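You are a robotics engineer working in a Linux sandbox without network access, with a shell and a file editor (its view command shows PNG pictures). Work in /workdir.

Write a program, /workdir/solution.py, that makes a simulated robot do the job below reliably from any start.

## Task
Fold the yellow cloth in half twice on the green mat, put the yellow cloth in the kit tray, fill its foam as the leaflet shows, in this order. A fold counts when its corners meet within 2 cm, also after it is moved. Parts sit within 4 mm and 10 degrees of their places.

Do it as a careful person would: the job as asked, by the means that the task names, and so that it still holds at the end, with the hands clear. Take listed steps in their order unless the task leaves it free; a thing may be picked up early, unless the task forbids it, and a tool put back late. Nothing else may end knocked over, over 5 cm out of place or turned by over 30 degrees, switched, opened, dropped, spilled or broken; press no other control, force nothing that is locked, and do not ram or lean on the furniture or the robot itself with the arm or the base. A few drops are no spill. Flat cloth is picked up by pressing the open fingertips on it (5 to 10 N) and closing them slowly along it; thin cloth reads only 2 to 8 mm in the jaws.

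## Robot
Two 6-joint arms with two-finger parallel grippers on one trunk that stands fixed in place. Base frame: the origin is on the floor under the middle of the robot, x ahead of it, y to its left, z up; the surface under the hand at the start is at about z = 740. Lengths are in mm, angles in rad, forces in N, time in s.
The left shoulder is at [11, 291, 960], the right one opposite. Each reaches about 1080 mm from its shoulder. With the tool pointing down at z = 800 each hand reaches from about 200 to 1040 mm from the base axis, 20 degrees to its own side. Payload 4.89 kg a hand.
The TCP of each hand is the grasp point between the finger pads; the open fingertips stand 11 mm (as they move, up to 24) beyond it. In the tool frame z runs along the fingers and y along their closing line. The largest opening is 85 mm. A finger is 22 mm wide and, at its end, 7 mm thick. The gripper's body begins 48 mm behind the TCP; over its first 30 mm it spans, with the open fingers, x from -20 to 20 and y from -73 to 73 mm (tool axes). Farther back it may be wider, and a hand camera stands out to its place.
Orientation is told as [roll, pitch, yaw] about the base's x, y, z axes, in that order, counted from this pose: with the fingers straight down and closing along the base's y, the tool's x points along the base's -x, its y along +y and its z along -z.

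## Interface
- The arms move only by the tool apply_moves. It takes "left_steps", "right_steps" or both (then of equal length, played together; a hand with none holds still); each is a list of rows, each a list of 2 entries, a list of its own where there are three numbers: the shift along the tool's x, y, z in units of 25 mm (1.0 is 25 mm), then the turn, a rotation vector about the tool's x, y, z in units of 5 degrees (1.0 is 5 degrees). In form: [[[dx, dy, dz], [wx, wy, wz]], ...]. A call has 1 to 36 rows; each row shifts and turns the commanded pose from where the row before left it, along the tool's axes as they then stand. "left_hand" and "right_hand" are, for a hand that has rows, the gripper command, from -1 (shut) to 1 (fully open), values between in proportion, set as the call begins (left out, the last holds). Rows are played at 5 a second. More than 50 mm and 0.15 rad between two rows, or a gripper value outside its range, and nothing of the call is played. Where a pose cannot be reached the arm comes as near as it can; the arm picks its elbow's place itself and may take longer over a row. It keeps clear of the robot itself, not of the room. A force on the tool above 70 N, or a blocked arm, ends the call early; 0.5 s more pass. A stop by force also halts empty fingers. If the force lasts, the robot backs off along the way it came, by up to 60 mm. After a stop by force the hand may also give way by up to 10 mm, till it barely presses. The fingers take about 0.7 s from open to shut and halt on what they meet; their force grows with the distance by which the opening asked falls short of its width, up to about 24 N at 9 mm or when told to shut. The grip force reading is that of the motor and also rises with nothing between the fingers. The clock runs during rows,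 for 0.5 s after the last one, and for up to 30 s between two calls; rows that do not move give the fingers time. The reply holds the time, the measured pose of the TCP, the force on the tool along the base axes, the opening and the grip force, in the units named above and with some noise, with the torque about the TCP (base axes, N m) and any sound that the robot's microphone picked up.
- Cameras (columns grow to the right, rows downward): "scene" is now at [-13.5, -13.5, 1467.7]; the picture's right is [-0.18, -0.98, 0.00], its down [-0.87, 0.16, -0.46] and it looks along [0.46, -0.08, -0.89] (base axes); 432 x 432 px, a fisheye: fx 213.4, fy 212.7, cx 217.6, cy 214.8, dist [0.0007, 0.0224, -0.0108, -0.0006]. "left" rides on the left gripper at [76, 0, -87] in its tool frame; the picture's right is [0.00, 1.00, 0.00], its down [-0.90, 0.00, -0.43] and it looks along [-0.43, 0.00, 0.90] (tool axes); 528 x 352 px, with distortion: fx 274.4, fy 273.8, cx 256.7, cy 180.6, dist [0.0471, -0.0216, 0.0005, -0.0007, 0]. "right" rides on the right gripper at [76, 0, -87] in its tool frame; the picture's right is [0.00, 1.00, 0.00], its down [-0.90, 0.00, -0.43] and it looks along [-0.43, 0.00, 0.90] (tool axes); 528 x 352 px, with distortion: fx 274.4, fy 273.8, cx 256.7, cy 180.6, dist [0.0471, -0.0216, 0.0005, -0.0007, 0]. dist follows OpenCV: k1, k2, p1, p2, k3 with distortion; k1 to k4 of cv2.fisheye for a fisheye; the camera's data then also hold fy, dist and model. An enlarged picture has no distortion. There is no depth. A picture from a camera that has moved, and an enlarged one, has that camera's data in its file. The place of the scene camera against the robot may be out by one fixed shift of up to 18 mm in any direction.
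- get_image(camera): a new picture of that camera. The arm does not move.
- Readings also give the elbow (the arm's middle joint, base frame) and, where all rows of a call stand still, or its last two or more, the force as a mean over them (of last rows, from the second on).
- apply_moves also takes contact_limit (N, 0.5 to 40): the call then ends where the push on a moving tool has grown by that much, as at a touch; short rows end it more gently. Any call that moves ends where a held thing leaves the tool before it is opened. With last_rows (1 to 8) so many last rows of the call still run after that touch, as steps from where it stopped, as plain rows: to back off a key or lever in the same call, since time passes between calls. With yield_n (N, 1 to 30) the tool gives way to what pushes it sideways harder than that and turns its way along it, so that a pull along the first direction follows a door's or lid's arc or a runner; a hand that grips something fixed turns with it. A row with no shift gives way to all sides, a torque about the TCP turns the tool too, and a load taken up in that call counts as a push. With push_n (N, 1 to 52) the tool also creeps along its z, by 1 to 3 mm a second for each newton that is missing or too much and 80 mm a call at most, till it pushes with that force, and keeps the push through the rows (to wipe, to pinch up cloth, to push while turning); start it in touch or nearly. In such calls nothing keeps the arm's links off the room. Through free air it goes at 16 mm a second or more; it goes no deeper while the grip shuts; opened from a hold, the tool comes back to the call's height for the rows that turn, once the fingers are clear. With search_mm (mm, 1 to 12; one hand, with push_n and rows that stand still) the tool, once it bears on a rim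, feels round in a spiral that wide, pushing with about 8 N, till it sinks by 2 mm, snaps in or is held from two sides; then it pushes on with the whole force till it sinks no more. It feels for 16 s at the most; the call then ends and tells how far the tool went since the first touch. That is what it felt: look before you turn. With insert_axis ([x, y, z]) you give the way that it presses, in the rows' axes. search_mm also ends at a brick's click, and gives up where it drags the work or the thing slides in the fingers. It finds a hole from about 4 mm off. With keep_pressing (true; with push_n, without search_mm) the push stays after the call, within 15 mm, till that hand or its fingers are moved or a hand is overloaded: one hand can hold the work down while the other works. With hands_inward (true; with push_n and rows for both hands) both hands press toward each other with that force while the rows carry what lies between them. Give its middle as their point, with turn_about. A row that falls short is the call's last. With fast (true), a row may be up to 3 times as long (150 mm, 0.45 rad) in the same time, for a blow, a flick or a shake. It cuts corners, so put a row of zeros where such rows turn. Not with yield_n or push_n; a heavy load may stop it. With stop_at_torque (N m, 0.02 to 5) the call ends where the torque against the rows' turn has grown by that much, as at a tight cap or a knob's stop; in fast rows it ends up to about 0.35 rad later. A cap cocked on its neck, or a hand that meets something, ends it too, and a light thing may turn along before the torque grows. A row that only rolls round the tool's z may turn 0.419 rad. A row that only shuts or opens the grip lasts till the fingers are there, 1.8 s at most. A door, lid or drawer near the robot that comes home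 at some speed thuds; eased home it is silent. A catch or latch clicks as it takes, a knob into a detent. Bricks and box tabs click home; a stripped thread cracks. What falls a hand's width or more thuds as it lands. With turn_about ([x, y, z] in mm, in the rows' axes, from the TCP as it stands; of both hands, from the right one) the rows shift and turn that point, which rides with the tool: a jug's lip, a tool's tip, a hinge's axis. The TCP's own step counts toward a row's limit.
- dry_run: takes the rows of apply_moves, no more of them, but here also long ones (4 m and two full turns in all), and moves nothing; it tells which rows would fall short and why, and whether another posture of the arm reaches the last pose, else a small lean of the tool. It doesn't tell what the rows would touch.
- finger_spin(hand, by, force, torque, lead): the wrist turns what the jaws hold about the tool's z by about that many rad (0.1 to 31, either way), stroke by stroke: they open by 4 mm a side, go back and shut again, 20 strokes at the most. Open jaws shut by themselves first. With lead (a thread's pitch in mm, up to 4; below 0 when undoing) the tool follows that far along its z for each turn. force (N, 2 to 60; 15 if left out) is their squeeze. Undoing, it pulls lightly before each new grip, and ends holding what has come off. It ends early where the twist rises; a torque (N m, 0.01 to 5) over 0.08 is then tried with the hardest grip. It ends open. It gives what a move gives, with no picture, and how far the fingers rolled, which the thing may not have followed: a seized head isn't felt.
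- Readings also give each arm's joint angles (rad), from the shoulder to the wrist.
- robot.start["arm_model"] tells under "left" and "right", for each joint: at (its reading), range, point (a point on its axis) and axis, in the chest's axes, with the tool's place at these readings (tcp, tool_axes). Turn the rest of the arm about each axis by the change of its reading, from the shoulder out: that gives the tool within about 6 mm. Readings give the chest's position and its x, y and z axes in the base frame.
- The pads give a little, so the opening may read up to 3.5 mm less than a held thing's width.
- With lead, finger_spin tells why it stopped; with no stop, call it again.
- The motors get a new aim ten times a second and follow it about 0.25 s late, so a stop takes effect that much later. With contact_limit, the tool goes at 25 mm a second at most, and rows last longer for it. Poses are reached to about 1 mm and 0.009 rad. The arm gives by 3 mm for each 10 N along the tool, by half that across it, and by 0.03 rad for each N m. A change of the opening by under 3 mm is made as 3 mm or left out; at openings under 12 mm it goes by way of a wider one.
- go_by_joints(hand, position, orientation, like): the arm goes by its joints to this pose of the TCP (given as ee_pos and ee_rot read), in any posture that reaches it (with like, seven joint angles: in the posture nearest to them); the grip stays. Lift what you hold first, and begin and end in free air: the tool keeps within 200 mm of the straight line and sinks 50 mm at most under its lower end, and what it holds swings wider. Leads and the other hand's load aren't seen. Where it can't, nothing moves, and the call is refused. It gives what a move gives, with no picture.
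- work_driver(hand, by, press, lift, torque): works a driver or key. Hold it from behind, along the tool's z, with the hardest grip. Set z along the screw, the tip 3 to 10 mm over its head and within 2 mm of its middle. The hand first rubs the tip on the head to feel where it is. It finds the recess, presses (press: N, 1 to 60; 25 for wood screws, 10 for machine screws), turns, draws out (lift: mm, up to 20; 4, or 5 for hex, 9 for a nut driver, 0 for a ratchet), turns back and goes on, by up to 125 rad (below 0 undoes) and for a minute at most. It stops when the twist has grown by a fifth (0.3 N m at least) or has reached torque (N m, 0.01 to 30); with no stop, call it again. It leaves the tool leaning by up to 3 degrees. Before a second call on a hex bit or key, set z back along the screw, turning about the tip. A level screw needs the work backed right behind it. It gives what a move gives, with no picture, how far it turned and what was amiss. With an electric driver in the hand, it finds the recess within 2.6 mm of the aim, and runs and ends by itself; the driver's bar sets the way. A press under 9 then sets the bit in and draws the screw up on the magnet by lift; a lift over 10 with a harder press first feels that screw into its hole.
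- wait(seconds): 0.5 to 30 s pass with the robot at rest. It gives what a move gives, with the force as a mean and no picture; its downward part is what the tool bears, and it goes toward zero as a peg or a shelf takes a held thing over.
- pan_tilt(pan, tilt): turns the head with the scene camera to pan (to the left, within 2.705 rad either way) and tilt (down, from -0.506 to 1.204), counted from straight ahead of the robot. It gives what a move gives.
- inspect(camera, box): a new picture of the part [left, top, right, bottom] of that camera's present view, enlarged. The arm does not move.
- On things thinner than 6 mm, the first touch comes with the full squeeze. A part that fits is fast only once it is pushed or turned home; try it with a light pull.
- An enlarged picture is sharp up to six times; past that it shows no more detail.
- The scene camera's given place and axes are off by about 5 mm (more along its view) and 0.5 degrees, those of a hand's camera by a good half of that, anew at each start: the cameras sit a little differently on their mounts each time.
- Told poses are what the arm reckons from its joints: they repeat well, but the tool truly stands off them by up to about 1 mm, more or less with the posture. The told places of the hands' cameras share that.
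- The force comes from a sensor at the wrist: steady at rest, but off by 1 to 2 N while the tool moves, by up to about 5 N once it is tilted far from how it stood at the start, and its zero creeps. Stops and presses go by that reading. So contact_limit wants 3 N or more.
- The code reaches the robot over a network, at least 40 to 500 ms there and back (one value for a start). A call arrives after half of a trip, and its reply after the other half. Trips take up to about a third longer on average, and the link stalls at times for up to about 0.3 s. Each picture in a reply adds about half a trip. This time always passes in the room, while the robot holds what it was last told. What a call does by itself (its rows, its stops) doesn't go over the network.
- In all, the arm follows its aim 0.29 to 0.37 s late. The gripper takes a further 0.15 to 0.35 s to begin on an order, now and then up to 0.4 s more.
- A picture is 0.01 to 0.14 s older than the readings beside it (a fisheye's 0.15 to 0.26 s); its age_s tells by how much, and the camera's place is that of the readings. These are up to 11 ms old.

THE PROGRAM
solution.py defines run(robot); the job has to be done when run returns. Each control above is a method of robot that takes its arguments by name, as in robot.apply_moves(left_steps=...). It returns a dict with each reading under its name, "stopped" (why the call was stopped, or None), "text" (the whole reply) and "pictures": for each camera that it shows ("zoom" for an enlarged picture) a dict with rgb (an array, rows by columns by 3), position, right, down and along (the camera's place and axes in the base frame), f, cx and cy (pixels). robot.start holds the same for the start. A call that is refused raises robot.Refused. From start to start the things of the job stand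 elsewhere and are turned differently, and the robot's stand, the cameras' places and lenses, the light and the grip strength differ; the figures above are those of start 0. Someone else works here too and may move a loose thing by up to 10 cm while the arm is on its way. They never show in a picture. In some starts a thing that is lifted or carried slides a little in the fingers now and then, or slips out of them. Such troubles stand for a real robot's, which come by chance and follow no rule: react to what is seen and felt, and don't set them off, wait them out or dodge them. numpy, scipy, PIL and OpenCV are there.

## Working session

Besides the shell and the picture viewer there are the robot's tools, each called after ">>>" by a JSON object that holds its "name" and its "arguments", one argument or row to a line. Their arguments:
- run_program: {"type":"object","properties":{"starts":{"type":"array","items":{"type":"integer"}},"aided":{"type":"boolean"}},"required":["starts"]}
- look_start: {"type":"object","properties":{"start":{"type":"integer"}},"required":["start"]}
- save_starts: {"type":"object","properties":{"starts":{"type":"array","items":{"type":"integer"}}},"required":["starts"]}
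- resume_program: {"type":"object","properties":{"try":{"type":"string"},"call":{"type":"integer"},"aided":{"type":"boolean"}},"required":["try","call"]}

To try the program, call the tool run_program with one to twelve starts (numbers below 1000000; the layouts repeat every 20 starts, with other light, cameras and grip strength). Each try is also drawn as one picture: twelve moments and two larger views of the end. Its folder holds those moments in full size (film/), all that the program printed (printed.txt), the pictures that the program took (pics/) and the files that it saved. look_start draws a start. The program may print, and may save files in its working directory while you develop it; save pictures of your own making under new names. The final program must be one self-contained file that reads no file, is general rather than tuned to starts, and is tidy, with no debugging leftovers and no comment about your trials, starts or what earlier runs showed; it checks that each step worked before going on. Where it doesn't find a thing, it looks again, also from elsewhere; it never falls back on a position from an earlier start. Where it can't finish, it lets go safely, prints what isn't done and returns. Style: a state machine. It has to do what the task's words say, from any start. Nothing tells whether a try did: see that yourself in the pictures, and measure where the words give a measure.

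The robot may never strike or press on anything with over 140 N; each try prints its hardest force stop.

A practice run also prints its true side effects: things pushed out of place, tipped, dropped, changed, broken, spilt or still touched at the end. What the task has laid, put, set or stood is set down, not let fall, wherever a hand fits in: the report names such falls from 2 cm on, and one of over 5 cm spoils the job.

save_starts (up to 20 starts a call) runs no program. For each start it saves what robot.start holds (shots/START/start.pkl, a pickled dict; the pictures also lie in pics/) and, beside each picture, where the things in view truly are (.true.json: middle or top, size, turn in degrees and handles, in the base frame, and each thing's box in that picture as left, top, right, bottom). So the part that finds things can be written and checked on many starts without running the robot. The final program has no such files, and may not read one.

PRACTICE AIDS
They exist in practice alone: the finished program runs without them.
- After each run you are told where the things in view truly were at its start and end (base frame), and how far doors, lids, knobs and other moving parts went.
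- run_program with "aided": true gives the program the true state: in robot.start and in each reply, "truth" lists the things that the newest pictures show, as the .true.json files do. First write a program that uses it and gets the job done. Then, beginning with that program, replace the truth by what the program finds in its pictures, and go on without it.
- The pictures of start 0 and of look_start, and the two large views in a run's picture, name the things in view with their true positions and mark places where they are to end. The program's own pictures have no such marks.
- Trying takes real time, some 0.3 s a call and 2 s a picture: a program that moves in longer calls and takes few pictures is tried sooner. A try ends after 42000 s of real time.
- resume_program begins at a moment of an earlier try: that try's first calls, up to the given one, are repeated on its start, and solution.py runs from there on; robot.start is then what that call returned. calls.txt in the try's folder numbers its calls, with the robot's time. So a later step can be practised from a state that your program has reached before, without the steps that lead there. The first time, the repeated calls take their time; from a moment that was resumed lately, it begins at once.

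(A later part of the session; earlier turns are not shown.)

View /workdir/view/m.png

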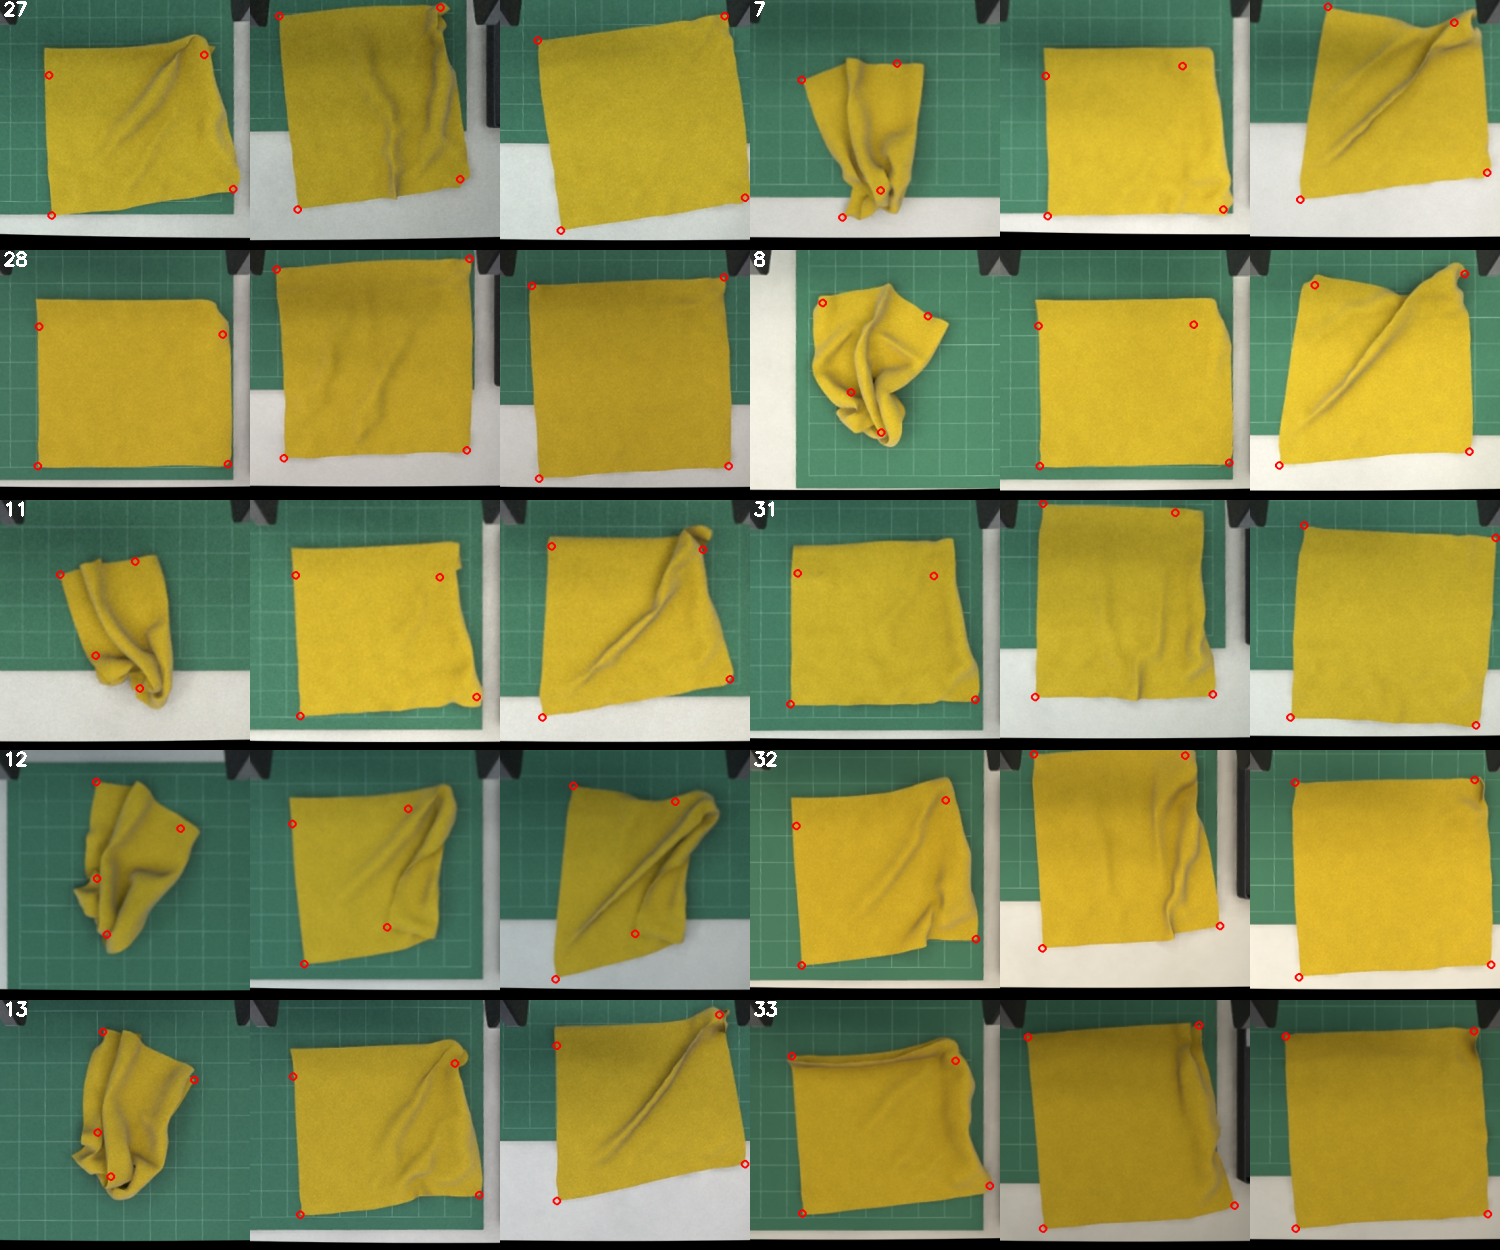

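```bash
cd /workdir && wc -l src/*.py dev/*.py && cat src/10_geometry.py src/20_motion.py
```

```text
   127 src/10_geometry.py
   191 src/20_motion.py
   182 src/30_eyes.py
   333 src/40_cloth.py
   158 src/45_shapes.py
   202 src/50_kit.py
    66 dev/c1.py
     9 dev/cal.py
    17 dev/e1.py
    10 dev/e2.py
    28 dev/e3.py
     2 dev/e4.py
    20 dev/e5.py
    16 dev/env.py
    55 dev/f1.py
    30 dev/f2.py
    15 dev/f3.py
    35 dev/f4.py
    45 dev/f5.py
    16 dev/f6.py
    21 dev/fake.py
     9 dev/fine.py
    27 dev/g1.py
    22 dev/g2.py
    28 dev/g3.py
    17 dev/g4.py
    18 dev/ga.py
    10 dev/h1.py
     7 dev/h2.py
    10 dev/h3.py
    19 dev/h4.py
     3 dev/h5.py
     9 dev/j1.py
    15 dev/j2.py
    16 dev/j3.py
    12 dev/k1.py
    35 dev/k2.py
    26 dev/k3.py
    29 dev/k4.py
     3 dev/k5.py
     3 dev/k6.py
     9 dev/k7.py
    28 dev/k8.py
    61 dev/lib0.py
     7 dev/looks.py
    46 dev/m1.py
    13 dev/m2.py
    15 dev/mont.py
    52 dev/old_body.py
   214 dev/old_core.py
    33 dev/p1.py
    16 dev/p2.py
    18 dev/r1.py
     3 dev/r2.py
    16 dev/r3.py
    26 dev/r4.py
    29 dev/r5.py
    16 dev/r6.py
    11 dev/rows.py
    27 dev/spade.py
    18 dev/t1.py
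    16 dev/t_cloth.py
    15 dev/t_parts.py
    15 dev/t_vis.py
    19 dev/t_vis2.py
    15 dev/t_vis3.py
    12 dev/u1.py
    14 dev/u2.py
     8 dev/u3.py
     8 dev/u4.py
    13 dev/v1.py
    33 dev/vis0.py
    53 dev/w.py
    61 dev/wrap.py
    15 dev/x.py
  2851 total
"""Fold the yellow cloth twice, lay it in the kit tray and fill the tray's foam.

Lengths are in mm and angles in degrees. A pose is (tip, axes): the point between
the shut fingertips and the tool's axes, both in the base frame.
"""
from collections import Counter, namedtuple
from contextlib import suppress
from itertools import product

import cv2
import numpy as np
from scipy.optimize import least_squares
from scipy.spatial.transform import Rotation

HANDS = ("left", "right")
SIDE = {"left": 1.0, "right": -1.0}
UP = np.array([0.0, 0.0, 1.0])
TOOL_DOWN = np.diag([-1.0, 1.0, -1.0])
FULL_OPEN = 85.0
TIP = 24.0              # shut fingertips beyond the TCP
ROW_TIME = 0.2
MAX_ROWS = 36
STILL = [[0, 0, 0], [0, 0, 0]]
STIFFNESS = 3.3         # of the arm along the tool, N/mm

TABLE = 740.0
MAT = TABLE + 4
FOAM = TABLE + 30
CLOTH = 300.0           # side of the open cloth
HOVER = TABLE + 120     # fingertips stand over everything on the table from here up
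CLEAR = TABLE + 170     # and travel at this height


class StepFailed(Exception):
    """A step did not work out."""


class HoldLost(StepFailed):
    """What the fingers held has left them."""


# ---------------------------------------------------------------- geometry

def vec(*values):
    return np.array(values, float)


def at(point, z):
    return vec(point[0], point[1], z)


def norm(v):
    return float(np.linalg.norm(v))


def unit(v):
    return np.asarray(v, float) / max(norm(v), 1e-9)


def heading(degrees):
    return vec(np.cos(np.radians(degrees)), np.sin(np.radians(degrees)))


def bearing(v):
    return float(np.degrees(np.arctan2(v[1], v[0])))


def left_of(v):
    return vec(-v[1], v[0])


def wrap(angle, period=360.0):
    return (angle + period / 2) % period - period / 2


def tool(yaw=0.0, pitch=0.0):
    """Tool axes; with no yaw the hand camera is on the robot's side of the fingers."""
    return Rotation.from_euler("yz", [pitch, yaw], degrees=True).as_matrix() @ TOOL_DOWN


def leaned(axes, toward, degrees):
    """Tool axes with the wrist leaned over in a level direction."""
    return Rotation.from_rotvec(at(left_of(unit(toward)), 0) * np.radians(degrees)).as_matrix() @ axes


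def room(balls, others):
    """The least room between two sets of balls, each in rows of x, y, z, radius."""
    return (np.linalg.norm(balls[:, None, :3] - others[:, :3], axis=2) - balls[:, None, 3] - others[:, 3]).min()


class Frame:
    """A place on the table with a direction ahead."""

    def __init__(self, origin, yaw):
        self.origin, self.yaw = np.asarray(origin, float), yaw
        self.ahead, self.left = heading(yaw), heading(yaw + 90)

    def point(self, ahead, left):
        return self.origin + ahead * self.ahead + left * self.left

    def moved(self, ahead, left=0.0, turn=0.0):
        return Frame(self.point(ahead, left), self.yaw + turn)

    def local(self, points):
        return (points - self.origin) @ np.stack([self.ahead, self.left], 1)


def area(outline):
    return cv2.contourArea(outline.astype(np.float32))


def centroid(outline):
    moments = cv2.moments(outline.astype(np.float32))
    return vec(moments["m10"], moments["m01"]) / moments["m00"]


def extreme(outline, direction):
    return outline[np.argmax(outline @ direction)]


def box(outline, yaw=0.0):
    """The smallest rectangle round an outline: its frame, turned nearest to yaw, and its size."""
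    centre, _, angle = cv2.minAreaRect(outline.astype(np.float32))
    frame = Frame(centre, yaw + wrap(angle - yaw, 90))
    return frame, np.ptp(frame.local(outline), axis=0)


# ------------------------------------------------------------------ motion

def drawn_back(opening):
    """How far the fingertips stand behind their shut place."""
    return 13 * (max(opening - 12, 0) / (FULL_OPEN - 12)) ** 2.15


class Body:
    """Where the arms' links are for a pose of the tool."""

    def __init__(self, start):
        model = start["arm_model"]
        self.base = {hand: vec(*model[hand]["point"][0]) + start["chest position"] for hand in HANDS}
        point, axis, tcp = (np.array(model["left"][key]) for key in ("point", "axis", "tcp"))
        self.upper_arm = norm(np.cross(point[3] - point[1], axis[1]))
        self.forearm = norm(point[4] - point[3])
        self.offset = abs((tcp - point[0]) @ axis[1])
        self.wrist = abs((point[6] - point[5]) @ axis[5])
        self.hand = abs((tcp - point[5]) @ axis[6]) + TIP
        self.wall = -np.inf     # y of the wall on the right, once it has been seen

    def swing(self, hand, tip, axes):
        """The direction in which the arm points."""
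        out = (tip - self.hand * axes[:, 2] - self.base[hand])[:2]
        return bearing(out) + SIDE[hand] * np.degrees(np.arcsin(min(1.0, self.offset / norm(out))))

    def joints(self, hand, tip, axes):
        """The three wrist joints from the hand inward, and the elbow."""
        across = at(heading(self.swing(hand, tip, axes) + 90), 0)
        top = tip - self.hand * axes[:, 2]
        middle = top - self.wrist * unit(np.cross(axes[:, 2], across))
        inner = middle + SIDE[hand] * self.offset * across
        span = inner - self.base[hand]
        along = (self.upper_arm ** 2 - self.forearm ** 2 + span @ span) / (2 * norm(span))
        rise = np.sqrt(max(self.upper_arm ** 2 - along ** 2, 0.0))
        return top, middle, inner, self.base[hand] + along * unit(span) + rise * np.cross(unit(span), across)

    def numbers(self, hand, tip, axes):
        """A pose as x, y, z, the yaw within the wrist's range, and the lean toward x and y."""
        lean = unit(-axes[:2, 2]) * np.degrees(np.arccos(min(1.0, -axes[2, 2])))
        yaw = bearing(-leaned(axes, lean, -norm(lean))[:2, 0])
        swing = self.swing(hand, tip, axes)
        return vec(*tip, swing + wrap(yaw - swing), *lean)

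    @staticmethod
    def pose(numbers):
        return numbers[:3], leaned(tool(numbers[3]), numbers[4:], norm(numbers[4:]))

    def reaches(self, hand, tip, axes, margin=10.0):
        span = norm(self.joints(hand, tip, axes)[2] - self.base[hand])
        twist = self.numbers(hand, tip, axes)[3] - self.swing(hand, tip, axes)
        return span < self.upper_arm + self.forearm - 3 - margin and abs(twist) < 175 - margin

    def balls(self, hand, tip, axes):
        """Rows of x, y, z, radius that cover the arm from the elbow to the fingers."""
        top, middle, inner, elbow = self.joints(hand, tip, axes)
        links = [(tip - 190 * axes[:, 2], top - 20 * axes[:, 2]), (top, middle + 20 * unit(middle - top)),
                 (middle + 20 * unit(middle - inner), inner + 20 * unit(inner - middle)), (inner, elbow)]
        balls = [[*p, 56.0] for a, b in links for p in np.linspace(a, b, int(norm(b - a) / 25) + 2)]
        for x, y, z, radius in ((0, 0, 134, 42), (70, 0, 119, 35), (0, -48, 89, 25), (0, 48, 89, 25), (0, 0, 45, 17)):
            balls.append([*(tip + axes @ vec(x, y, -z)), radius])
        return np.array(balls)

    def gap(self, poses):
        """The least room that the arms have to each other and to the wall."""
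        left, right = (self.balls(hand, *poses[hand]) for hand in HANDS)
        return min(room(left, right), (right[:, 1] - right[:, 3]).min() - self.wall)


class Arms:
    """Moves given in the base frame, played as the robot's rows. A path is a list of {hand: pose}."""

    LEAST_GAP = 8.0
    PARK = {hand: (vec(520, 340 * SIDE[hand] + 50, CLEAR + 60), tool(-40 * SIDE[hand])) for hand in HANDS}

    def __init__(self, robot):
        self.robot = robot
        self.reading = robot.start
        self.body = Body(robot.start)

    def axes(self, hand):
        return Rotation.from_euler("xyz", self.reading[hand + "_ee_rot"]).as_matrix() @ TOOL_DOWN

    def tip(self, hand):
        return self.reading[hand + "_ee_pos"] + TIP * self.axes(hand)[:, 2]

    def poses(self):
        return {hand: (self.tip(hand), self.axes(hand)) for hand in HANDS}

    def width(self, hand):
        return self.reading[hand + "_width"]

    def squeeze(self, hand):
        return self.reading[hand + "_grasp_force"]

    def force(self, hand):
        return vec(*self.reading[hand + "_contact_force"])

    def trace(self, path, speed=220.0, turn_rate=40.0, start=None):
        """Both hands' poses row by row, from where they are along a path, eased in and out."""
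        stops = [start or self.poses()]
        for poses in path:
            stops.append({**stops[-1], **poses})
        numbers = np.array([[self.body.numbers(hand, *stop[hand]) for hand in HANDS] for stop in stops])
        legs = np.diff(numbers, axis=0)
        times = np.maximum(np.linalg.norm(legs[..., :3], axis=2) / speed,
                           np.linalg.norm(legs[..., 3:], axis=2) / turn_rate).max(1) + 1e-4
        count = 1
        while True:
            pace = np.minimum(1.0, 0.4 * np.minimum(np.arange(count) + 1, count - np.arange(count)))
            if pace.sum() * ROW_TIME >= times.sum():
                break
            count += 1
        marks = np.interp(np.cumsum(pace) / pace.sum() * times.sum(), [0, *np.cumsum(times)], range(len(stops)))
        trace = [stops[0]]
        for mark in marks:
            leg = min(int(mark), len(legs) - 1)
            trace.append(dict(zip(HANDS, map(self.body.pose, numbers[leg] + (mark - leg) * legs[leg]))))
        return trace

    def is_free(self, trace):
        gaps = [self.body.gap(poses) for poses in trace]
        return min(gaps) > min(self.LEAST_GAP, gaps[0] - 3)

    def play(self, rows, opening=None, **options):
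        """Play rows. A stop is told if the call asked for one, and fails the step otherwise."""
        grips = {} if opening is None else {hand + "_hand": 2 * opening / FULL_OPEN - 1 for hand in rows}
        for first in range(0, max(map(len, rows.values())), MAX_ROWS):
            steps = {hand + "_steps": rows[hand][first:first + MAX_ROWS] for hand in rows}
            self.reading = self.robot.apply_moves(**steps, **grips, **options)
            if "out of reach" in self.reading["text"]:
                raise StepFailed("a pose is out of reach")
            if self.reading["stopped"]:
                if "left the tool" in self.reading["stopped"]:
                    raise HoldLost(self.reading["stopped"])
                if not options:
                    raise StepFailed(self.reading["stopped"])
                break
        return self.reading["stopped"]

    @staticmethod
    def row(before, after):
        (tip, axes), (new_tip, new_axes) = before, after
        shift = axes.T @ (new_tip - tip - TIP * (new_axes - axes)[:, 2])
        turn = Rotation.from_matrix(axes.T @ new_axes).as_rotvec(degrees=True)
        return [(shift / 25).tolist(), (turn / 5).tolist()]

    def follow(self, path, speed=220.0, opening=None, **options):
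        trace = self.trace(path, speed)
        if not self.is_free(trace):
            raise StepFailed("the arms have no room")
        rows = {hand: [self.row(before[hand], after[hand]) for before, after in zip(trace, trace[1:])]
                for hand in HANDS if any(hand in poses for poses in path)}
        return self.play(rows, opening, **options)

    def shift(self, hands, offset, **options):
        return self.follow([{hand: (self.tip(hand) + offset, self.axes(hand)) for hand in hands}], **options)

    def rest(self, hands, rows, opening=None, **options):
        return self.play({hand: [STILL] * rows for hand in hands}, opening, **options)

    def nudge(self, offsets, opening=None):
        """Shift each hand a little and wait for steady readings."""
        rows = {hand: [[(self.axes(hand).T @ offset / 25).tolist(), [0, 0, 0]]] + [STILL] * 2 for hand, offset in offsets.items()}
        with suppress(HoldLost):
            self.play(rows, opening)

    def can_stand(self, hand, tip, axes):
        """Whether a hand can come down to a pose while the other one is parked."""
        return (self.body.reaches(hand, at(tip, max(tip[2], CLEAR)), axes)
                and self.body.gap({**self.PARK, hand: (tip, axes)}) > self.LEAST_GAP + 4)

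    def can_follow(self, path, start=None, margin=0.0):
        trace = self.trace(path, start=start)
        return self.is_free(trace) and all(self.body.reaches(hand, *poses[hand], margin) for poses in trace for hand in path[-1])

    def travel(self, goals, opening=None, height=CLEAR):
        """Up, across and down to the goals, by a wider way where the arms would meet."""
        def raised(poses, aside=0.0):
            return {hand: (at(poses[hand][0] + vec(-aside, SIDE[hand] * aside, 0), max(poses[hand][0][2], height)),
                           poses[hand][1]) for hand in goals}

        now = self.poses()
        one_first = ([{hand: pose}] for hand, pose in raised(goals).items())
        for way in ([], [raised(now, 60), raised(goals, 60)], *one_first, [self.PARK]):
            path = [raised(now), *way, raised(goals), goals]
            if self.can_follow(path):
                break
        self.follow(path, opening=opening)
```

```bash
cd /workdir && cat src/30_eyes.py src/40_cloth.py
```

```text
# ----------------------------------------------------------------- cameras

def project(picture, points):
    """Pixels of base-frame points."""
    ray = np.asarray(points, float) - picture["position"]
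    depth = ray @ picture["along"]
    ahead = depth > 1
    depth = np.where(ahead, depth, 1.0)
    x, y = ray @ picture["right"] / depth, ray @ picture["down"] / depth
    if picture.get("model") == "fisheye":
        radius = np.hypot(x, y) + 1e-9
        angle = np.arctan(radius)
        gain = angle * np.polyval([*picture["dist"][::-1], 1.0], angle ** 2) / radius
        x, y = x * gain, y * gain
    elif "dist" in picture:
        k1, k2, p1, p2, k3 = picture["dist"]
        r2 = np.minimum(x * x + y * y, 2.0)
        gain = np.polyval([k3, k2, k1, 1.0], r2)
        x, y = (x * gain + 2 * p1 * x * y + p2 * (r2 + 2 * x * x),
                y * gain + p1 * (r2 + 2 * y * y) + 2 * p2 * x * y)
    column = np.where(ahead, picture["cx"] + picture["f"] * x, -1e4)
    return np.stack([column, picture["cy"] + picture.get("fy", picture["f"]) * y], -1)


def sample(picture, points):
    """The colours that a picture shows at a grid of base-frame points, and which of them it shows at all."""
    pixels = project(picture, points).astype(np.float32)
    height, width = picture["rgb"].shape[:2]
    seen = ((pixels >= 0) & (pixels <= (width - 1, height - 1))).all(-1)
    if "fingers" in picture:
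        aside, below = picture["fingers"] * picture["f"]
        seen &= (np.abs(pixels[..., 0] - picture["cx"]) < aside) | (pixels[..., 1] - picture["cy"] < below)
    return cv2.remap(picture["rgb"].astype(np.float32), pixels, None, cv2.INTER_LINEAR), seen


class Plan:
    """A picture redrawn to scale on a level plane: rows run along x, columns along y."""

    def __init__(self, picture, centre, half, z, step=1.0):
        self.step = step
        self.origin = np.asarray(centre[:2], float) - half
        line = np.arange(int(2 * half / step) + 1) * step
        grid = np.broadcast_arrays(self.origin[0] + line[:, None], self.origin[1] + line[None, :], z)
        self.rgb, self.seen = sample(picture, np.stack(grid, -1))

    def points(self, cells):
        """Base-frame x, y of (column, row) cells."""
        return self.origin + np.asarray(cells, float).reshape(-1, 2)[:, ::-1] * self.step

    def outlines(self, mask, least_area):
        """Outlines of a mask's patches, the largest first."""
        contours, _ = cv2.findContours(mask.astype(np.uint8), cv2.RETR_EXTERNAL, cv2.CHAIN_APPROX_NONE)
        outlines = sorted(map(self.points, contours), key=area, reverse=True)
        return [outline for outline in outlines if area(outline) > least_area]


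def channels(rgb, blur=1.0):
    return cv2.split(cv2.GaussianBlur(rgb.astype(np.float32), (0, 0), blur) + 1)


def yellow(rgb):
    r, g, b = channels(rgb)
    return (r > 0.85 * g) & (r < 1.55 * g) & (b < 0.66 * g) & (g > 25)


def mat_green(rgb):
    r, g, b = channels(rgb, 2.0)
    return (g > 1.3 * r) & (g > 1.05 * b) & (g > 25)


def tray_dark(rgb):
    r, g, b = channels(rgb, 2.0)
    dark = (g < 0.6 * np.percentile(g, 90)) & (g > 2) & (np.maximum(g, b) < 1.45 * r)
    return cv2.morphologyEx(np.uint8(dark & ~mat_green(rgb)), cv2.MORPH_OPEN, cv2.getStructuringElement(cv2.MORPH_ELLIPSE, (75, 75)))


class Eyes:
    """Pictures, those of the hand cameras corrected for how each sits on its mount."""

    CAMERA = vec(76, 0, -87 - TIP)      # from the fingertips, in the tool's axes
    SIGHT = unit(vec(-0.26, 0, 0.97))   # the middle of what it sees past the fingers
    FINGERS = vec(0.33, 0.15)           # open, they hide what is farther aside and down, in focal lengths

    def __init__(self, robot, arms):
        self.robot, self.arms = robot, arms
        self.mount = {hand: np.zeros(6) for hand in HANDS}

    @staticmethod
    def view_axes(picture):
        return np.stack([picture[key] for key in ("right", "down", "along")], 1)

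    def corrected(self, picture, mount):
        axes = self.view_axes(picture)
        right, down, along = (axes @ Rotation.from_rotvec(mount[3:], degrees=True).as_matrix()).T
        return dict(picture, position=picture["position"] + axes @ mount[:3], right=right, down=down, along=along)

    def picture(self, hand):
        return self.corrected(self.robot.get_image(camera=hand)["pictures"][hand], self.mount[hand])

    def look(self, hand, point, distance, yaw=0.0, slant=0.0):
        """A picture of a point from as near that slant as the hand gets, with the other hand away."""
        for lean, toward in product(range(0, 50, 5), ((self.arms.body.base[hand] - point)[:2], heading(90))):
            axes = leaned(tool(yaw, 15 - slant), toward, lean)
            tip = point - axes @ (self.CAMERA + distance * self.SIGHT)
            tip[2] = max(tip[2], HOVER)
            if self.arms.can_stand(hand, tip, axes):
                break
        self.arms.travel({**self.arms.PARK, hand: (tip, axes)}, FULL_OPEN)
        self.arms.rest([hand], 1)
        return dict(self.picture(hand), fingers=self.FINGERS)

    def survey(self, colour, least_area, near=(700, 0)):
        """The middle of the nearest patch of a colour on the table, found with the head camera."""
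        self.arms.travel(self.arms.PARK)
        for pan, tilt in ((0.0, 0.9), (0.5, 0.8), (-0.5, 0.8)):
            self.robot.pan_tilt(pan=pan, tilt=tilt)
            plan = Plan(self.robot.get_image(camera="scene")["pictures"]["scene"], vec(700, 0), 520, MAT, 2.0)
            middles = [centroid(cv2.convexHull(np.float32(outline))) for outline in plan.outlines(colour(plan.rgb), least_area)]
            if middles:
                return min(middles, key=lambda middle: norm(middle - near))
        raise StepFailed(f"nothing {colour.__name__.replace('_', ' ')} is in sight")

    def find_mat(self, place):
        for shift in (vec(0, 0), vec(-40, 40), vec(40, -40)):
            plan = Plan(self.look("left", at(place + shift, MAT), 430), place, 360, MAT, 2.0)
            patches = plan.outlines(mat_green(plan.rgb), 3000)
            if patches:
                mat, size = box(np.concatenate(patches))
                if size.min() > 1.2 * CLOTH:
                    return mat
        raise StepFailed("the mat's edges are not in sight")

    def calibrate(self, hand, spot):
        """Find the mount's error that makes the mat's lines agree in pictures from several sides."""
        self.mount[hand] = np.zeros(6)
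        views = []
        for yaw, pitch, height in ((-120, 0, 110), (-60, 20, 210), (0, -10, 110), (60, 10, 130)):
            pose = at(spot, MAT + height), tool(SIDE[hand] * yaw, pitch)
            self.arms.travel({**self.arms.PARK, hand: pose}, 0, MAT + 110 if views else CLEAR)
            self.arms.rest([hand], 1)
            picture = self.picture(hand)
            plan = Plan(picture, spot, 220, MAT, 0.5)
            views.append((picture, plan.points(self.crossings(plan))))

        def on_mat(picture, points, mount):
            new = self.corrected(picture, mount)
            rays = np.insert(points, 2, MAT, 1) - picture["position"]
            rays = rays @ self.view_axes(picture) @ self.view_axes(new).T
            return (new["position"] + rays * (MAT - new["position"][2]) / rays[:, 2:])[:, :2]

        pairs = [(i, j, np.argwhere(np.linalg.norm(views[i][1][:, None] - views[j][1], axis=2) < 22))
                 for i in range(len(views)) for j in range(i)]

        def misfit(mount):
            points = [on_mat(*view, mount) for view in views]
            errors = [points[i][match[:, 0]] - points[j][match[:, 1]] for i, j, match in pairs]
            return np.concatenate([np.concatenate(errors).ravel(), mount[:3] / 15, mount[3:] / 1.5])

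        fit = least_squares(misfit, least_squares(misfit, np.zeros(6), loss="soft_l1").x, loss="cauchy", f_scale=0.3)
        DEV("calibrate", hand, fit.x.round(2).tolist(), len(fit.fun), np.sum(np.abs(fit.fun) < 0.5), np.median(np.abs(fit.fun)).round(3))
        if np.sum(np.abs(fit.fun) < 0.5) < 40:
            raise StepFailed(f"the {hand} camera sees too little of the mat")
        self.mount[hand] = fit.x

    @staticmethod
    def crossings(plan):
        """The cells where the mat's lines cross."""
        grey = np.log(plan.rgb.sum(2) + 10)
        lines = cv2.GaussianBlur(grey, (0, 0), 3)
        xx, xy, yy = (cv2.Sobel(lines, cv2.CV_32F, 2 - order, order) for order in range(3))
        peak = -(xx + yy) / 2 - np.hypot((xx - yy) / 2, xy)
        on_mat = cv2.erode(mat_green(plan.rgb).astype(np.uint8), np.ones((31, 31)), borderValue=0) > 0
        tops = (peak == cv2.dilate(peak, np.ones((81, 81)))) & on_mat
        cells = []
        for row, column in np.argwhere(tops & (peak > 0.4 * np.max(peak[tops], initial=0))):
            near = lines[row - 1:row + 2, column - 1:column + 2]
            slope = vec(near[1, 2] - near[1, 0], near[2, 1] - near[0, 1]) / 2
            bend = vec(near[1, 2] + near[1, 0], near[2, 1] + near[0, 1]) - 2 * near[1, 1]
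            cells.append(vec(column, row) - slope / bend)
        return cells


# ------------------------------------------------------------------- cloth

class Pair:
    """Both hands side by side on the cloth; its frame lies midway between them."""

    def __init__(self, left, right, splay=0.0, yaws=(-90.0, 90.0)):
        self.frame = Frame((left + right) / 2, bearing(left - right) - 90)
        self.half = norm(left - right) / 2
        self.splay = dict(zip(HANDS, np.broadcast_to(splay, 2)))
        self.yaws = dict(zip(HANDS, yaws))

    def poses(self, frame, height, lean=0.0):
        """The hands about a frame, at a height over the mat, the wrists leaned back."""
        poses = {}
        for hand in HANDS:
            axes = leaned(tool(frame.yaw + self.yaws[hand]), SIDE[hand] * frame.left, self.splay[hand])
            poses[hand] = at(frame.point(0, SIDE[hand] * self.half), MAT + height), leaned(axes, -frame.ahead, lean)
        return poses

    def along(self, frame, stations):
        """The path through stations (ahead of a frame, height, lean)."""
        return [self.poses(frame.moved(ahead), height, lean) for ahead, height, lean in stations]

    def toward(self, goal, share):
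        """A frame part of the way from the pair's own to another one."""
        start = self.frame
        return Frame(start.origin + share * (goal.origin - start.origin), start.yaw + share * wrap(goal.yaw - start.yaw))

    def carried(self, goal, heights, leans):
        """The path to another frame, with the heights and leans spread evenly along it."""
        return [self.poses(self.toward(goal, share), *(np.interp(share, np.linspace(0, 1, len(values)), values)
                                                       for values in (heights, leans))) for share in np.linspace(0, 1, 9)]


def to_upper_finger(axes):
    return axes[:, 1] * np.sign(axes[2, 1])


def edge_point(outline, frame, left=0.0):
    """Where the outline ends straight ahead of a frame, so far to the left."""
    local = frame.local(outline)
    near = local[np.abs(local[:, 1] - left) < 6]
    if not len(near):
        raise StepFailed("the cloth has an odd shape")
    return frame.point(near[:, 0].max(), left)


def edge_direction(outline, corner, inward):
    """The way the outline runs from a corner, to the side that leads more inward."""
    start = np.roll(outline, -np.argmin(np.linalg.norm(outline - corner, axis=1)), 0)
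    ways = [unit(side[np.argmax(np.linalg.norm(side - corner, axis=1) > 60)] - corner) for side in (start, start[::-1])]
    return max(ways, key=lambda way: way @ inward)


class Cloth:
    """Opening, folding and stowing the cloth."""

    PRESS = 3.5
    FLAP = 48.0         # a pleat this far from the hem falls open again by its weight
    INSET = 13.0        # of a pinch from the side
    FREE_END = 55.0     # of the first fold beyond the right hand, for the left to take
    PAGE_TURN = ((6, -89, 46, 35, 3, 18), (24, -71, 70, 28, 9, 32), (55, -38, 80, 25, 15, 55), (71, -2, 75, 23, 15, 78),
                 (68, 33, 65, 25, 8, 106), (50, 57, 50, 32, 2, 140), (25, 72, 34, 42, 0, 170), (6, 82, 22, 45, 0, 180))
    HELD = 0.8          # the jaws read more than this with cloth in them

    def __init__(self, arms, eyes, mat):
        self.arms, self.eyes, self.mat = arms, eyes, mat
        self.home = Frame((min(mat.origin[0] - 40, 710), max(mat.origin[1] - 75, 20)), mat.yaw)
        self.fold = Frame((mat.origin[0] - 145, min(mat.origin[1] - 30, 110)), mat.yaw)
        self.place = mat.origin
        self.outline = None
        self.wanted = {}
        self.trail = mat.ahead      # the side that trailed when it was last laid, and so lies open

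    def look(self, distance=420.0, thickness=2.0):
        for _ in range(4):
            picture = self.eyes.look("left", at(self.place, MAT), distance)
            plan = Plan(picture, self.place, 260, MAT + thickness)
            outlines = plan.outlines(yellow(plan.rgb), 5000)
            if not outlines:
                self.place = self.eyes.survey(yellow, 5000)
                continue
            aim, self.place, self.outline = self.place, centroid(outlines[0]), outlines[0]
            if norm(self.place - aim) < 45:
                DEV("look", round(area(self.outline)), box(self.outline)[1].round(), box(self.outline)[0].yaw, TRUE())
                SAVE(plan, "look")
                return
        raise StepFailed("the cloth is not in full view")

    def check_hold(self, hands=HANDS):
        if not all(self.HELD < self.arms.width(hand) < 14 for hand in hands):
            raise StepFailed("the cloth is not in the fingers")

    def bear(self, hands, opening, next_opening):
        """Close the fingertips a little and even out their press on the cloth; tells how far off it is then."""
        def excess(hand):
            return self.arms.force(hand)[2] - self.wanted[hand]

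        growth = drawn_back(opening) - drawn_back(next_opening)
        self.arms.nudge({hand: (growth + excess(hand) / STIFFNESS) * UP for hand in hands}, next_opening)
        return max(abs(excess(hand)) for hand in hands)

    def press(self, poses, opening, force=PRESS, height=MAT + 110):
        """Set the open fingertips on the cloth."""
        self.arms.travel({hand: (tip + 30 * UP, axes) for hand, (tip, axes) in poses.items()}, opening, height)
        self.arms.rest(poses, 2)
        self.wanted.update({hand: self.arms.force(hand)[2] + force for hand in poses})
        self.arms.follow([{hand: (tip - drawn_back(opening) * UP, axes) for hand, (tip, axes) in poses.items()}], speed=100)
        if not any(self.bear(poses, opening, opening) < 1 for _ in range(14)):
            raise StepFailed("the fingertips do not rest on the cloth")
        DEV("  pressed", {h: round(self.arms.tip(h)[2] - MAT + drawn_back(opening), 1) for h in poses})

    def tighten(self, hands):
        """Jaws that have halted on loose cloth squeeze fully only on a new order."""
        slack = [hand for hand in hands if self.arms.squeeze(hand) < 15]
        if slack:
            self.arms.rest(slack, 1, 3.1)
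            self.arms.rest(slack, 1, 0)

    def shut(self, hands):
        self.arms.rest(hands, 1, 0)
        self.tighten(hands)

    def close(self, hands, opening):
        """Close the pressed fingertips step by step; tells which hands caught nothing."""
        openings = [*np.linspace(opening, 14, round((opening - 14) / 9) + 1), 0]
        for before, after in zip(openings, openings[1:]):
            self.bear(hands, before, after)
        self.tighten(hands)
        DEV("  take", {h: (self.arms.width(h), self.arms.squeeze(h)) for h in hands}, TRUE())
        return [hand for hand in hands if self.arms.width(hand) < self.HELD]

    def pinch(self, poses, openings, force=PRESS, height=MAT + 110):
        """Pinch up the top layer; a hand that misses tries the next opening."""
        for opening in openings:
            self.press(poses, opening, force, height)
            poses = {hand: poses[hand] for hand in self.close(poses, opening)}
            if not poses:
                return
        raise StepFailed("the fingers did not catch the cloth")

    def let_go(self, hands=HANDS):
        """Open the jaws at once, so that the pleat in them springs out, and leave upward."""
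        self.arms.rest(hands, 5, 70)
        self.arms.shift(hands, 50 * UP, speed=120)

    def set_down(self):
        """Lay whatever the fingers still hold on the mat, trailing, and let it go."""
        hands = [hand for hand in HANDS if self.HELD < self.arms.width(hand) < 14]
        if hands:
            middle = np.mean([self.arms.tip(hand) for hand in hands], 0)
            onward = 1 if middle[0] < self.home.origin[0] else -1
            self.arms.shift(HANDS, at(self.home.point(110 * onward, 0), MAT + 25) - middle, speed=120)
            self.place, self.trail = self.home.origin, -onward * self.home.ahead
        self.let_go()

    def corners(self, outward, fan=45.0):
        return [extreme(self.outline, heading(outward + turn)) for turn in (fan, -fan)]

    def draw_near(self):
        """Drag the cloth by its near end toward the robot, till both hands reach its far end."""
        way = unit(vec(200, 0) - self.place)
        near = self.outline[self.outline @ way > (self.outline @ way).max() - 70].mean(0) - 8 * way
        ends = list(zip(HANDS, self.corners(0)))
        pull = next((pull for pull in range(0, 250, 10)
                     if all(self.arms.body.reaches(hand, at(end + pull * way, MAT + 130), tool()) for hand, end in ends)), 250) + 40
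        self.pinch({"left": (at(near, MAT + 8), tool())}, (60, 70, 80))
        self.arms.follow([{"left": (at(near + run * way, MAT + 17), tool())} for run in (0, pull)], speed=140)
        self.let_go(["left"])
        self.place, self.trail = self.place + pull * way, -way

    def drag(self, spots, way, distance, opening=30):
        """Draw the cloth along under pressed fingertips; what is tucked under on the trailing side rolls out."""
        self.press({hand: (at(spot, MAT + 3), tool(wrap(bearing(way), 180))) for hand, spot in spots.items()}, opening, 6)
        with suppress(HoldLost):
            self.arms.shift(spots, at(distance * way, 0), speed=70, push_n=7)
        DEV("  dragged", [self.arms.force(h) for h in spots], TRUE())
        self.arms.nudge(dict.fromkeys(spots, 30 * UP), opening + 4)
        self.place = self.place + distance * way

    def open_end(self):
        """The middle of the edge that trailed, facing outward, and that edge's length."""
        left, right = self.corners(box(self.outline, bearing(self.trail))[0].yaw)
        return Frame((left + right) / 2, bearing(left - right) - 90), norm(left - right)

    def lies_open(self):
        """Whether the cloth lies at its full width; the tuck at the end that was held falls out later."""
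        end, length = self.open_end()
        ahead, left = end.local(self.outline).T
        if length < CLOTH - 12 or ahead.max() > 9 or ahead.min() > -0.75 * CLOTH:
            return False
        DEV("  widths", length, [round(np.ptp(left[np.abs(ahead + share * CLOTH) < 3])) for share in (0.1, 0.25, 0.5, 0.7)])
        return all(abs(np.ptp(left[np.abs(ahead + share * CLOTH) < 3]) - CLOTH) < 6 for share in (0.25, 0.5, 0.7))

    def lift_plans(self, corners):
        """Ways to take two corners and hang the cloth over the mat: (grips, pair, direction to lay it, path)."""
        for ends, yaws in product(sorted((corners, corners[::-1]), key=lambda ends: -ends[0][1]),
                                  ((-90, 90), (90, 90), (-90, -90))):
            inward = unit(self.place - (ends[0] + ends[1]) / 2)
            sides = [edge_direction(self.outline, corner, inward) for corner in ends]
            spots = [corner + self.FLAP * side + self.INSET * left_of(side) * np.sign(left_of(side) @ (self.place - corner))
                     for corner, side in zip(ends, sides)]
            pair = Pair(*spots, np.interp(norm(spots[0] - spots[1]), (80, 180), (14, 0)), yaws)
            onward = -np.sign(pair.frame.ahead @ inward)
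            grips = {hand: (at(spot, MAT + 4), leaned(tool(bearing(-onward * side) + pair.yaws[hand]),
                                                      SIDE[hand] * pair.frame.left, pair.splay[hand]))
                     for hand, spot, side in zip(HANDS, spots, sides)}
            start = {hand: (tip + 60 * UP, axes) for hand, (tip, axes) in grips.items()}
            pair.frame = pair.frame.moved(-40 * onward)
            path = pair.carried(self.home.moved(-150 * onward), (120, 215, 275, 290), (0, 0 if onward > 0 else 22))
            if self.arms.body.gap(start) > 2 * self.arms.LEAST_GAP and self.arms.can_follow(path, start, 10):
                yield grips, pair, onward, path

    def shake_out(self, crosswise=False):
        """Lift the cloth by the ends of its fullest edge, let it hang taut and lay it down trailing."""
        yaw = box(self.outline, bearing(self.trail))[0].yaw
        edges = [self.corners(yaw + turn, 50) for turn in (0, 90, -90, 180)]
        if not crosswise:
            edges = edges[:1]
        else:
            edges.sort(key=lambda edge: abs(norm(np.subtract(*edge)) - CLOTH))
        plan = next((plan for edge in edges for plan in self.lift_plans(edge)), None)
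        if plan is None:
            return self.draw_near()
        grips, pair, onward, path = plan
        DEV("  edges", [round(norm(np.subtract(*e))) for e in edges], [g[0] for g in grips.values()], pair.yaws)
        self.pinch(grips, (50, 56, 62))
        self.arms.follow(path)
        hang, lean = self.home.moved(-150 * onward), 0 if onward > 0 else 22
        pair.half, pair.splay = 145, dict.fromkeys(HANDS, 0)
        self.arms.follow([pair.poses(hang, 290, lean)], speed=20, contact_limit=3)
        pair.half = norm(self.arms.tip("left") - self.arms.tip("right")) / 2 - 1
        DEV("  gap", round(2 * pair.half + 2), onward, [self.arms.width(h) for h in HANDS], TRUE())
        self.arms.follow([pair.poses(hang.moved(onward * run), height, lean if height > 180 else 0) for run, height in
                          ((-15, 255), (30, 212), (160, 75), (220, 24), (250, 10))], speed=150)
        self.arms.rest(HANDS, 4, 26)
        self.arms.follow([pair.poses(hang.moved(onward * run), height) for run, height in ((295, 16), (295, 60))], speed=90)
        self.place, self.trail = self.home.origin, -onward * self.home.ahead

    def spread(self):
        for _ in range(7):
            self.look()
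            if self.lies_open():
                return
            try:
                self.shake_out()
            except HoldLost as e:
                DEV("LOST", e)
                self.set_down()
        raise StepFailed("the cloth does not lie open")

    def fold_once(self):
        """Lift the middle line till both halves hang together and lay them down trailing; both hands keep their hold."""
        middles = sorted((self.open_end()[0].moved(-CLOTH / 2, 0, turn) for turn in (90, -90)), key=lambda middle: -middle.ahead[1])
        insets = self.INSET, self.FREE_END
        pair = Pair(*(edge_point(self.outline, middle) - inset * middle.ahead for middle, inset in zip(middles, insets)), yaws=(-90, -90))
        goal = self.fold.moved(0, (insets[1] - insets[0]) / 2)
        self.pinch(pair.poses(pair.frame, 2), (39, 42, 45), 5)
        self.arms.follow([pair.poses(pair.frame, 20), pair.poses(pair.frame, 175, 10)], speed=110)
        self.arms.follow(pair.carried(goal.moved(235), (175, 147), (10, 30)), speed=150)
        self.arms.rest(HANDS, 2)
        DEV("  hangs", [self.arms.width(h) for h in HANDS], TRUE())
        self.check_hold()
        self.arms.follow(pair.along(goal, ((230, 137, 30), (180, 128, 30), (140, 118, 30), (100, 106, 30), (75, 92, 30),
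                                           (45, 60, 30), (27, 28, 33), (16, 14, 35), (0, 12, 35))), speed=90)
        self.place, self.trail = self.fold.point(60, 0), self.fold.ahead

    def on_fold(self, hand, ahead, left, height, lean=45.0, aside=0.0, turn=0.0):
        """A hand's pose about the middle of the first fold, with its wrist leaned back and aside to the left."""
        axes = leaned(tool(self.fold.yaw - 90 + turn), self.fold.left, aside)
        return {hand: (at(self.fold.point(ahead, left), MAT + height), leaned(axes, -self.fold.ahead, lean))}

    def gape(self, hand, opening, next_opening):
        """Open or close leaned jaws so that the lower finger stays in its place."""
        openings = np.linspace(opening, next_opening, int(abs(next_opening - opening) / 18) + 2)
        for before, after in zip(openings, openings[1:]):
            axes = self.arms.axes(hand)
            self.arms.nudge({hand: (after - before) / 2 * to_upper_finger(axes)
                             + (drawn_back(after) - drawn_back(before)) * axes[:, 2]}, after)

    def fold_twice(self):
        """The right hand turns its half over like a page and hands its end to the left, which presses both ends together."""
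        corner = CLOTH / 2 - 15
        self.gape("left", 3, 14)
        self.arms.follow([self.on_fold("left", 3, corner, 12, aside=34)], speed=60)
        self.gape("left", 14, 66)
        self.arms.follow([self.on_fold("right", *station) for station in self.PAGE_TURN], speed=110)
        self.arms.follow([self.on_fold("right", 5, 104, 18, turn=180)], speed=60)
        self.check_hold(["right"])
        SHOT("over")
        self.gape("left", 66, 14)
        self.shut(["left"])
        DEV("  met", [self.arms.width(h) for h in HANDS], TRUE())
        self.arms.rest(["right"], 1, 14)
        self.arms.follow([self.on_fold("right", -25, left, height, turn=180) for left, height in ((104, 48), (-6, 70))], speed=100)
        self.arms.rest(["left"], 1, 12)
        self.arms.follow([self.on_fold("left", 3, corner, 11)], speed=60)
        self.shut(["left"])
        self.arms.follow([self.on_fold("left", 0, corner, 6, -5)], speed=60)    # bent up, the ends stay easy to get under
        self.arms.rest(["left"], 1, 16)
        self.arms.shift(["left"], 30 * UP, speed=60)
        self.place = self.fold.point(60, CLOTH / 4)
        self.look(300, 8)

    def stow(self, bay):
        """Scoop the folded cloth up by its first fold and draw it over the foam into the tray."""
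        frame = box(self.outline, bearing(-self.trail))[0]
        right, left = (frame.local(corner)[1] for corner in self.corners(frame.yaw, 60))
        pair = Pair(edge_point(self.outline, frame, left + 21), edge_point(self.outline, frame, right - 16), (9, 0))
        opening = 36
        poses = {hand: (tip + opening / 2 * to_upper_finger(axes), axes)
                 for hand, (tip, axes) in pair.poses(pair.frame.moved(-8), 6.2, 35).items()}
        self.arms.travel({hand: (tip + 30 * UP, axes) for hand, (tip, axes) in poses.items()}, opening, MAT + 110)
        self.arms.follow([poses], speed=60)
        self.arms.shift(HANDS, at(15 * pair.frame.ahead, 0), speed=25)
        self.shut(HANDS)
        SHOT("shut")
        DEV("  shut", [self.arms.width(h) for h in HANDS], TRUE())
        self.check_hold()
        lift = pair.poses(pair.frame.moved(30), 50, 30)
        pair.frame = pair.frame.moved(80)
        self.arms.follow([lift, *pair.carried(bay.moved(170), (170, 195, 195, 178), (20, 40))], speed=120)
        self.arms.rest(HANDS, 2)
        DEV("  hangs", [self.arms.width(h) for h in HANDS], self.arms.tip("right"), TRUE())
        self.arms.follow(pair.along(bay, ((170, 163, 40), (130, 153, 40), (98, 138, 38), (65, 108, 35), (0, 50, 25),
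                                          (-35, 24, 12), (-50, 9, 4), (-64, 8, 0))), speed=70)
        DEV("  laid", [self.arms.force(h) for h in HANDS], TRUE())
        self.arms.rest(HANDS, 1, 18)
        self.arms.shift(HANDS, 50 * UP, speed=60)
        self.place, self.trail = bay.origin, bay.ahead
        self.look(300, 8)
```

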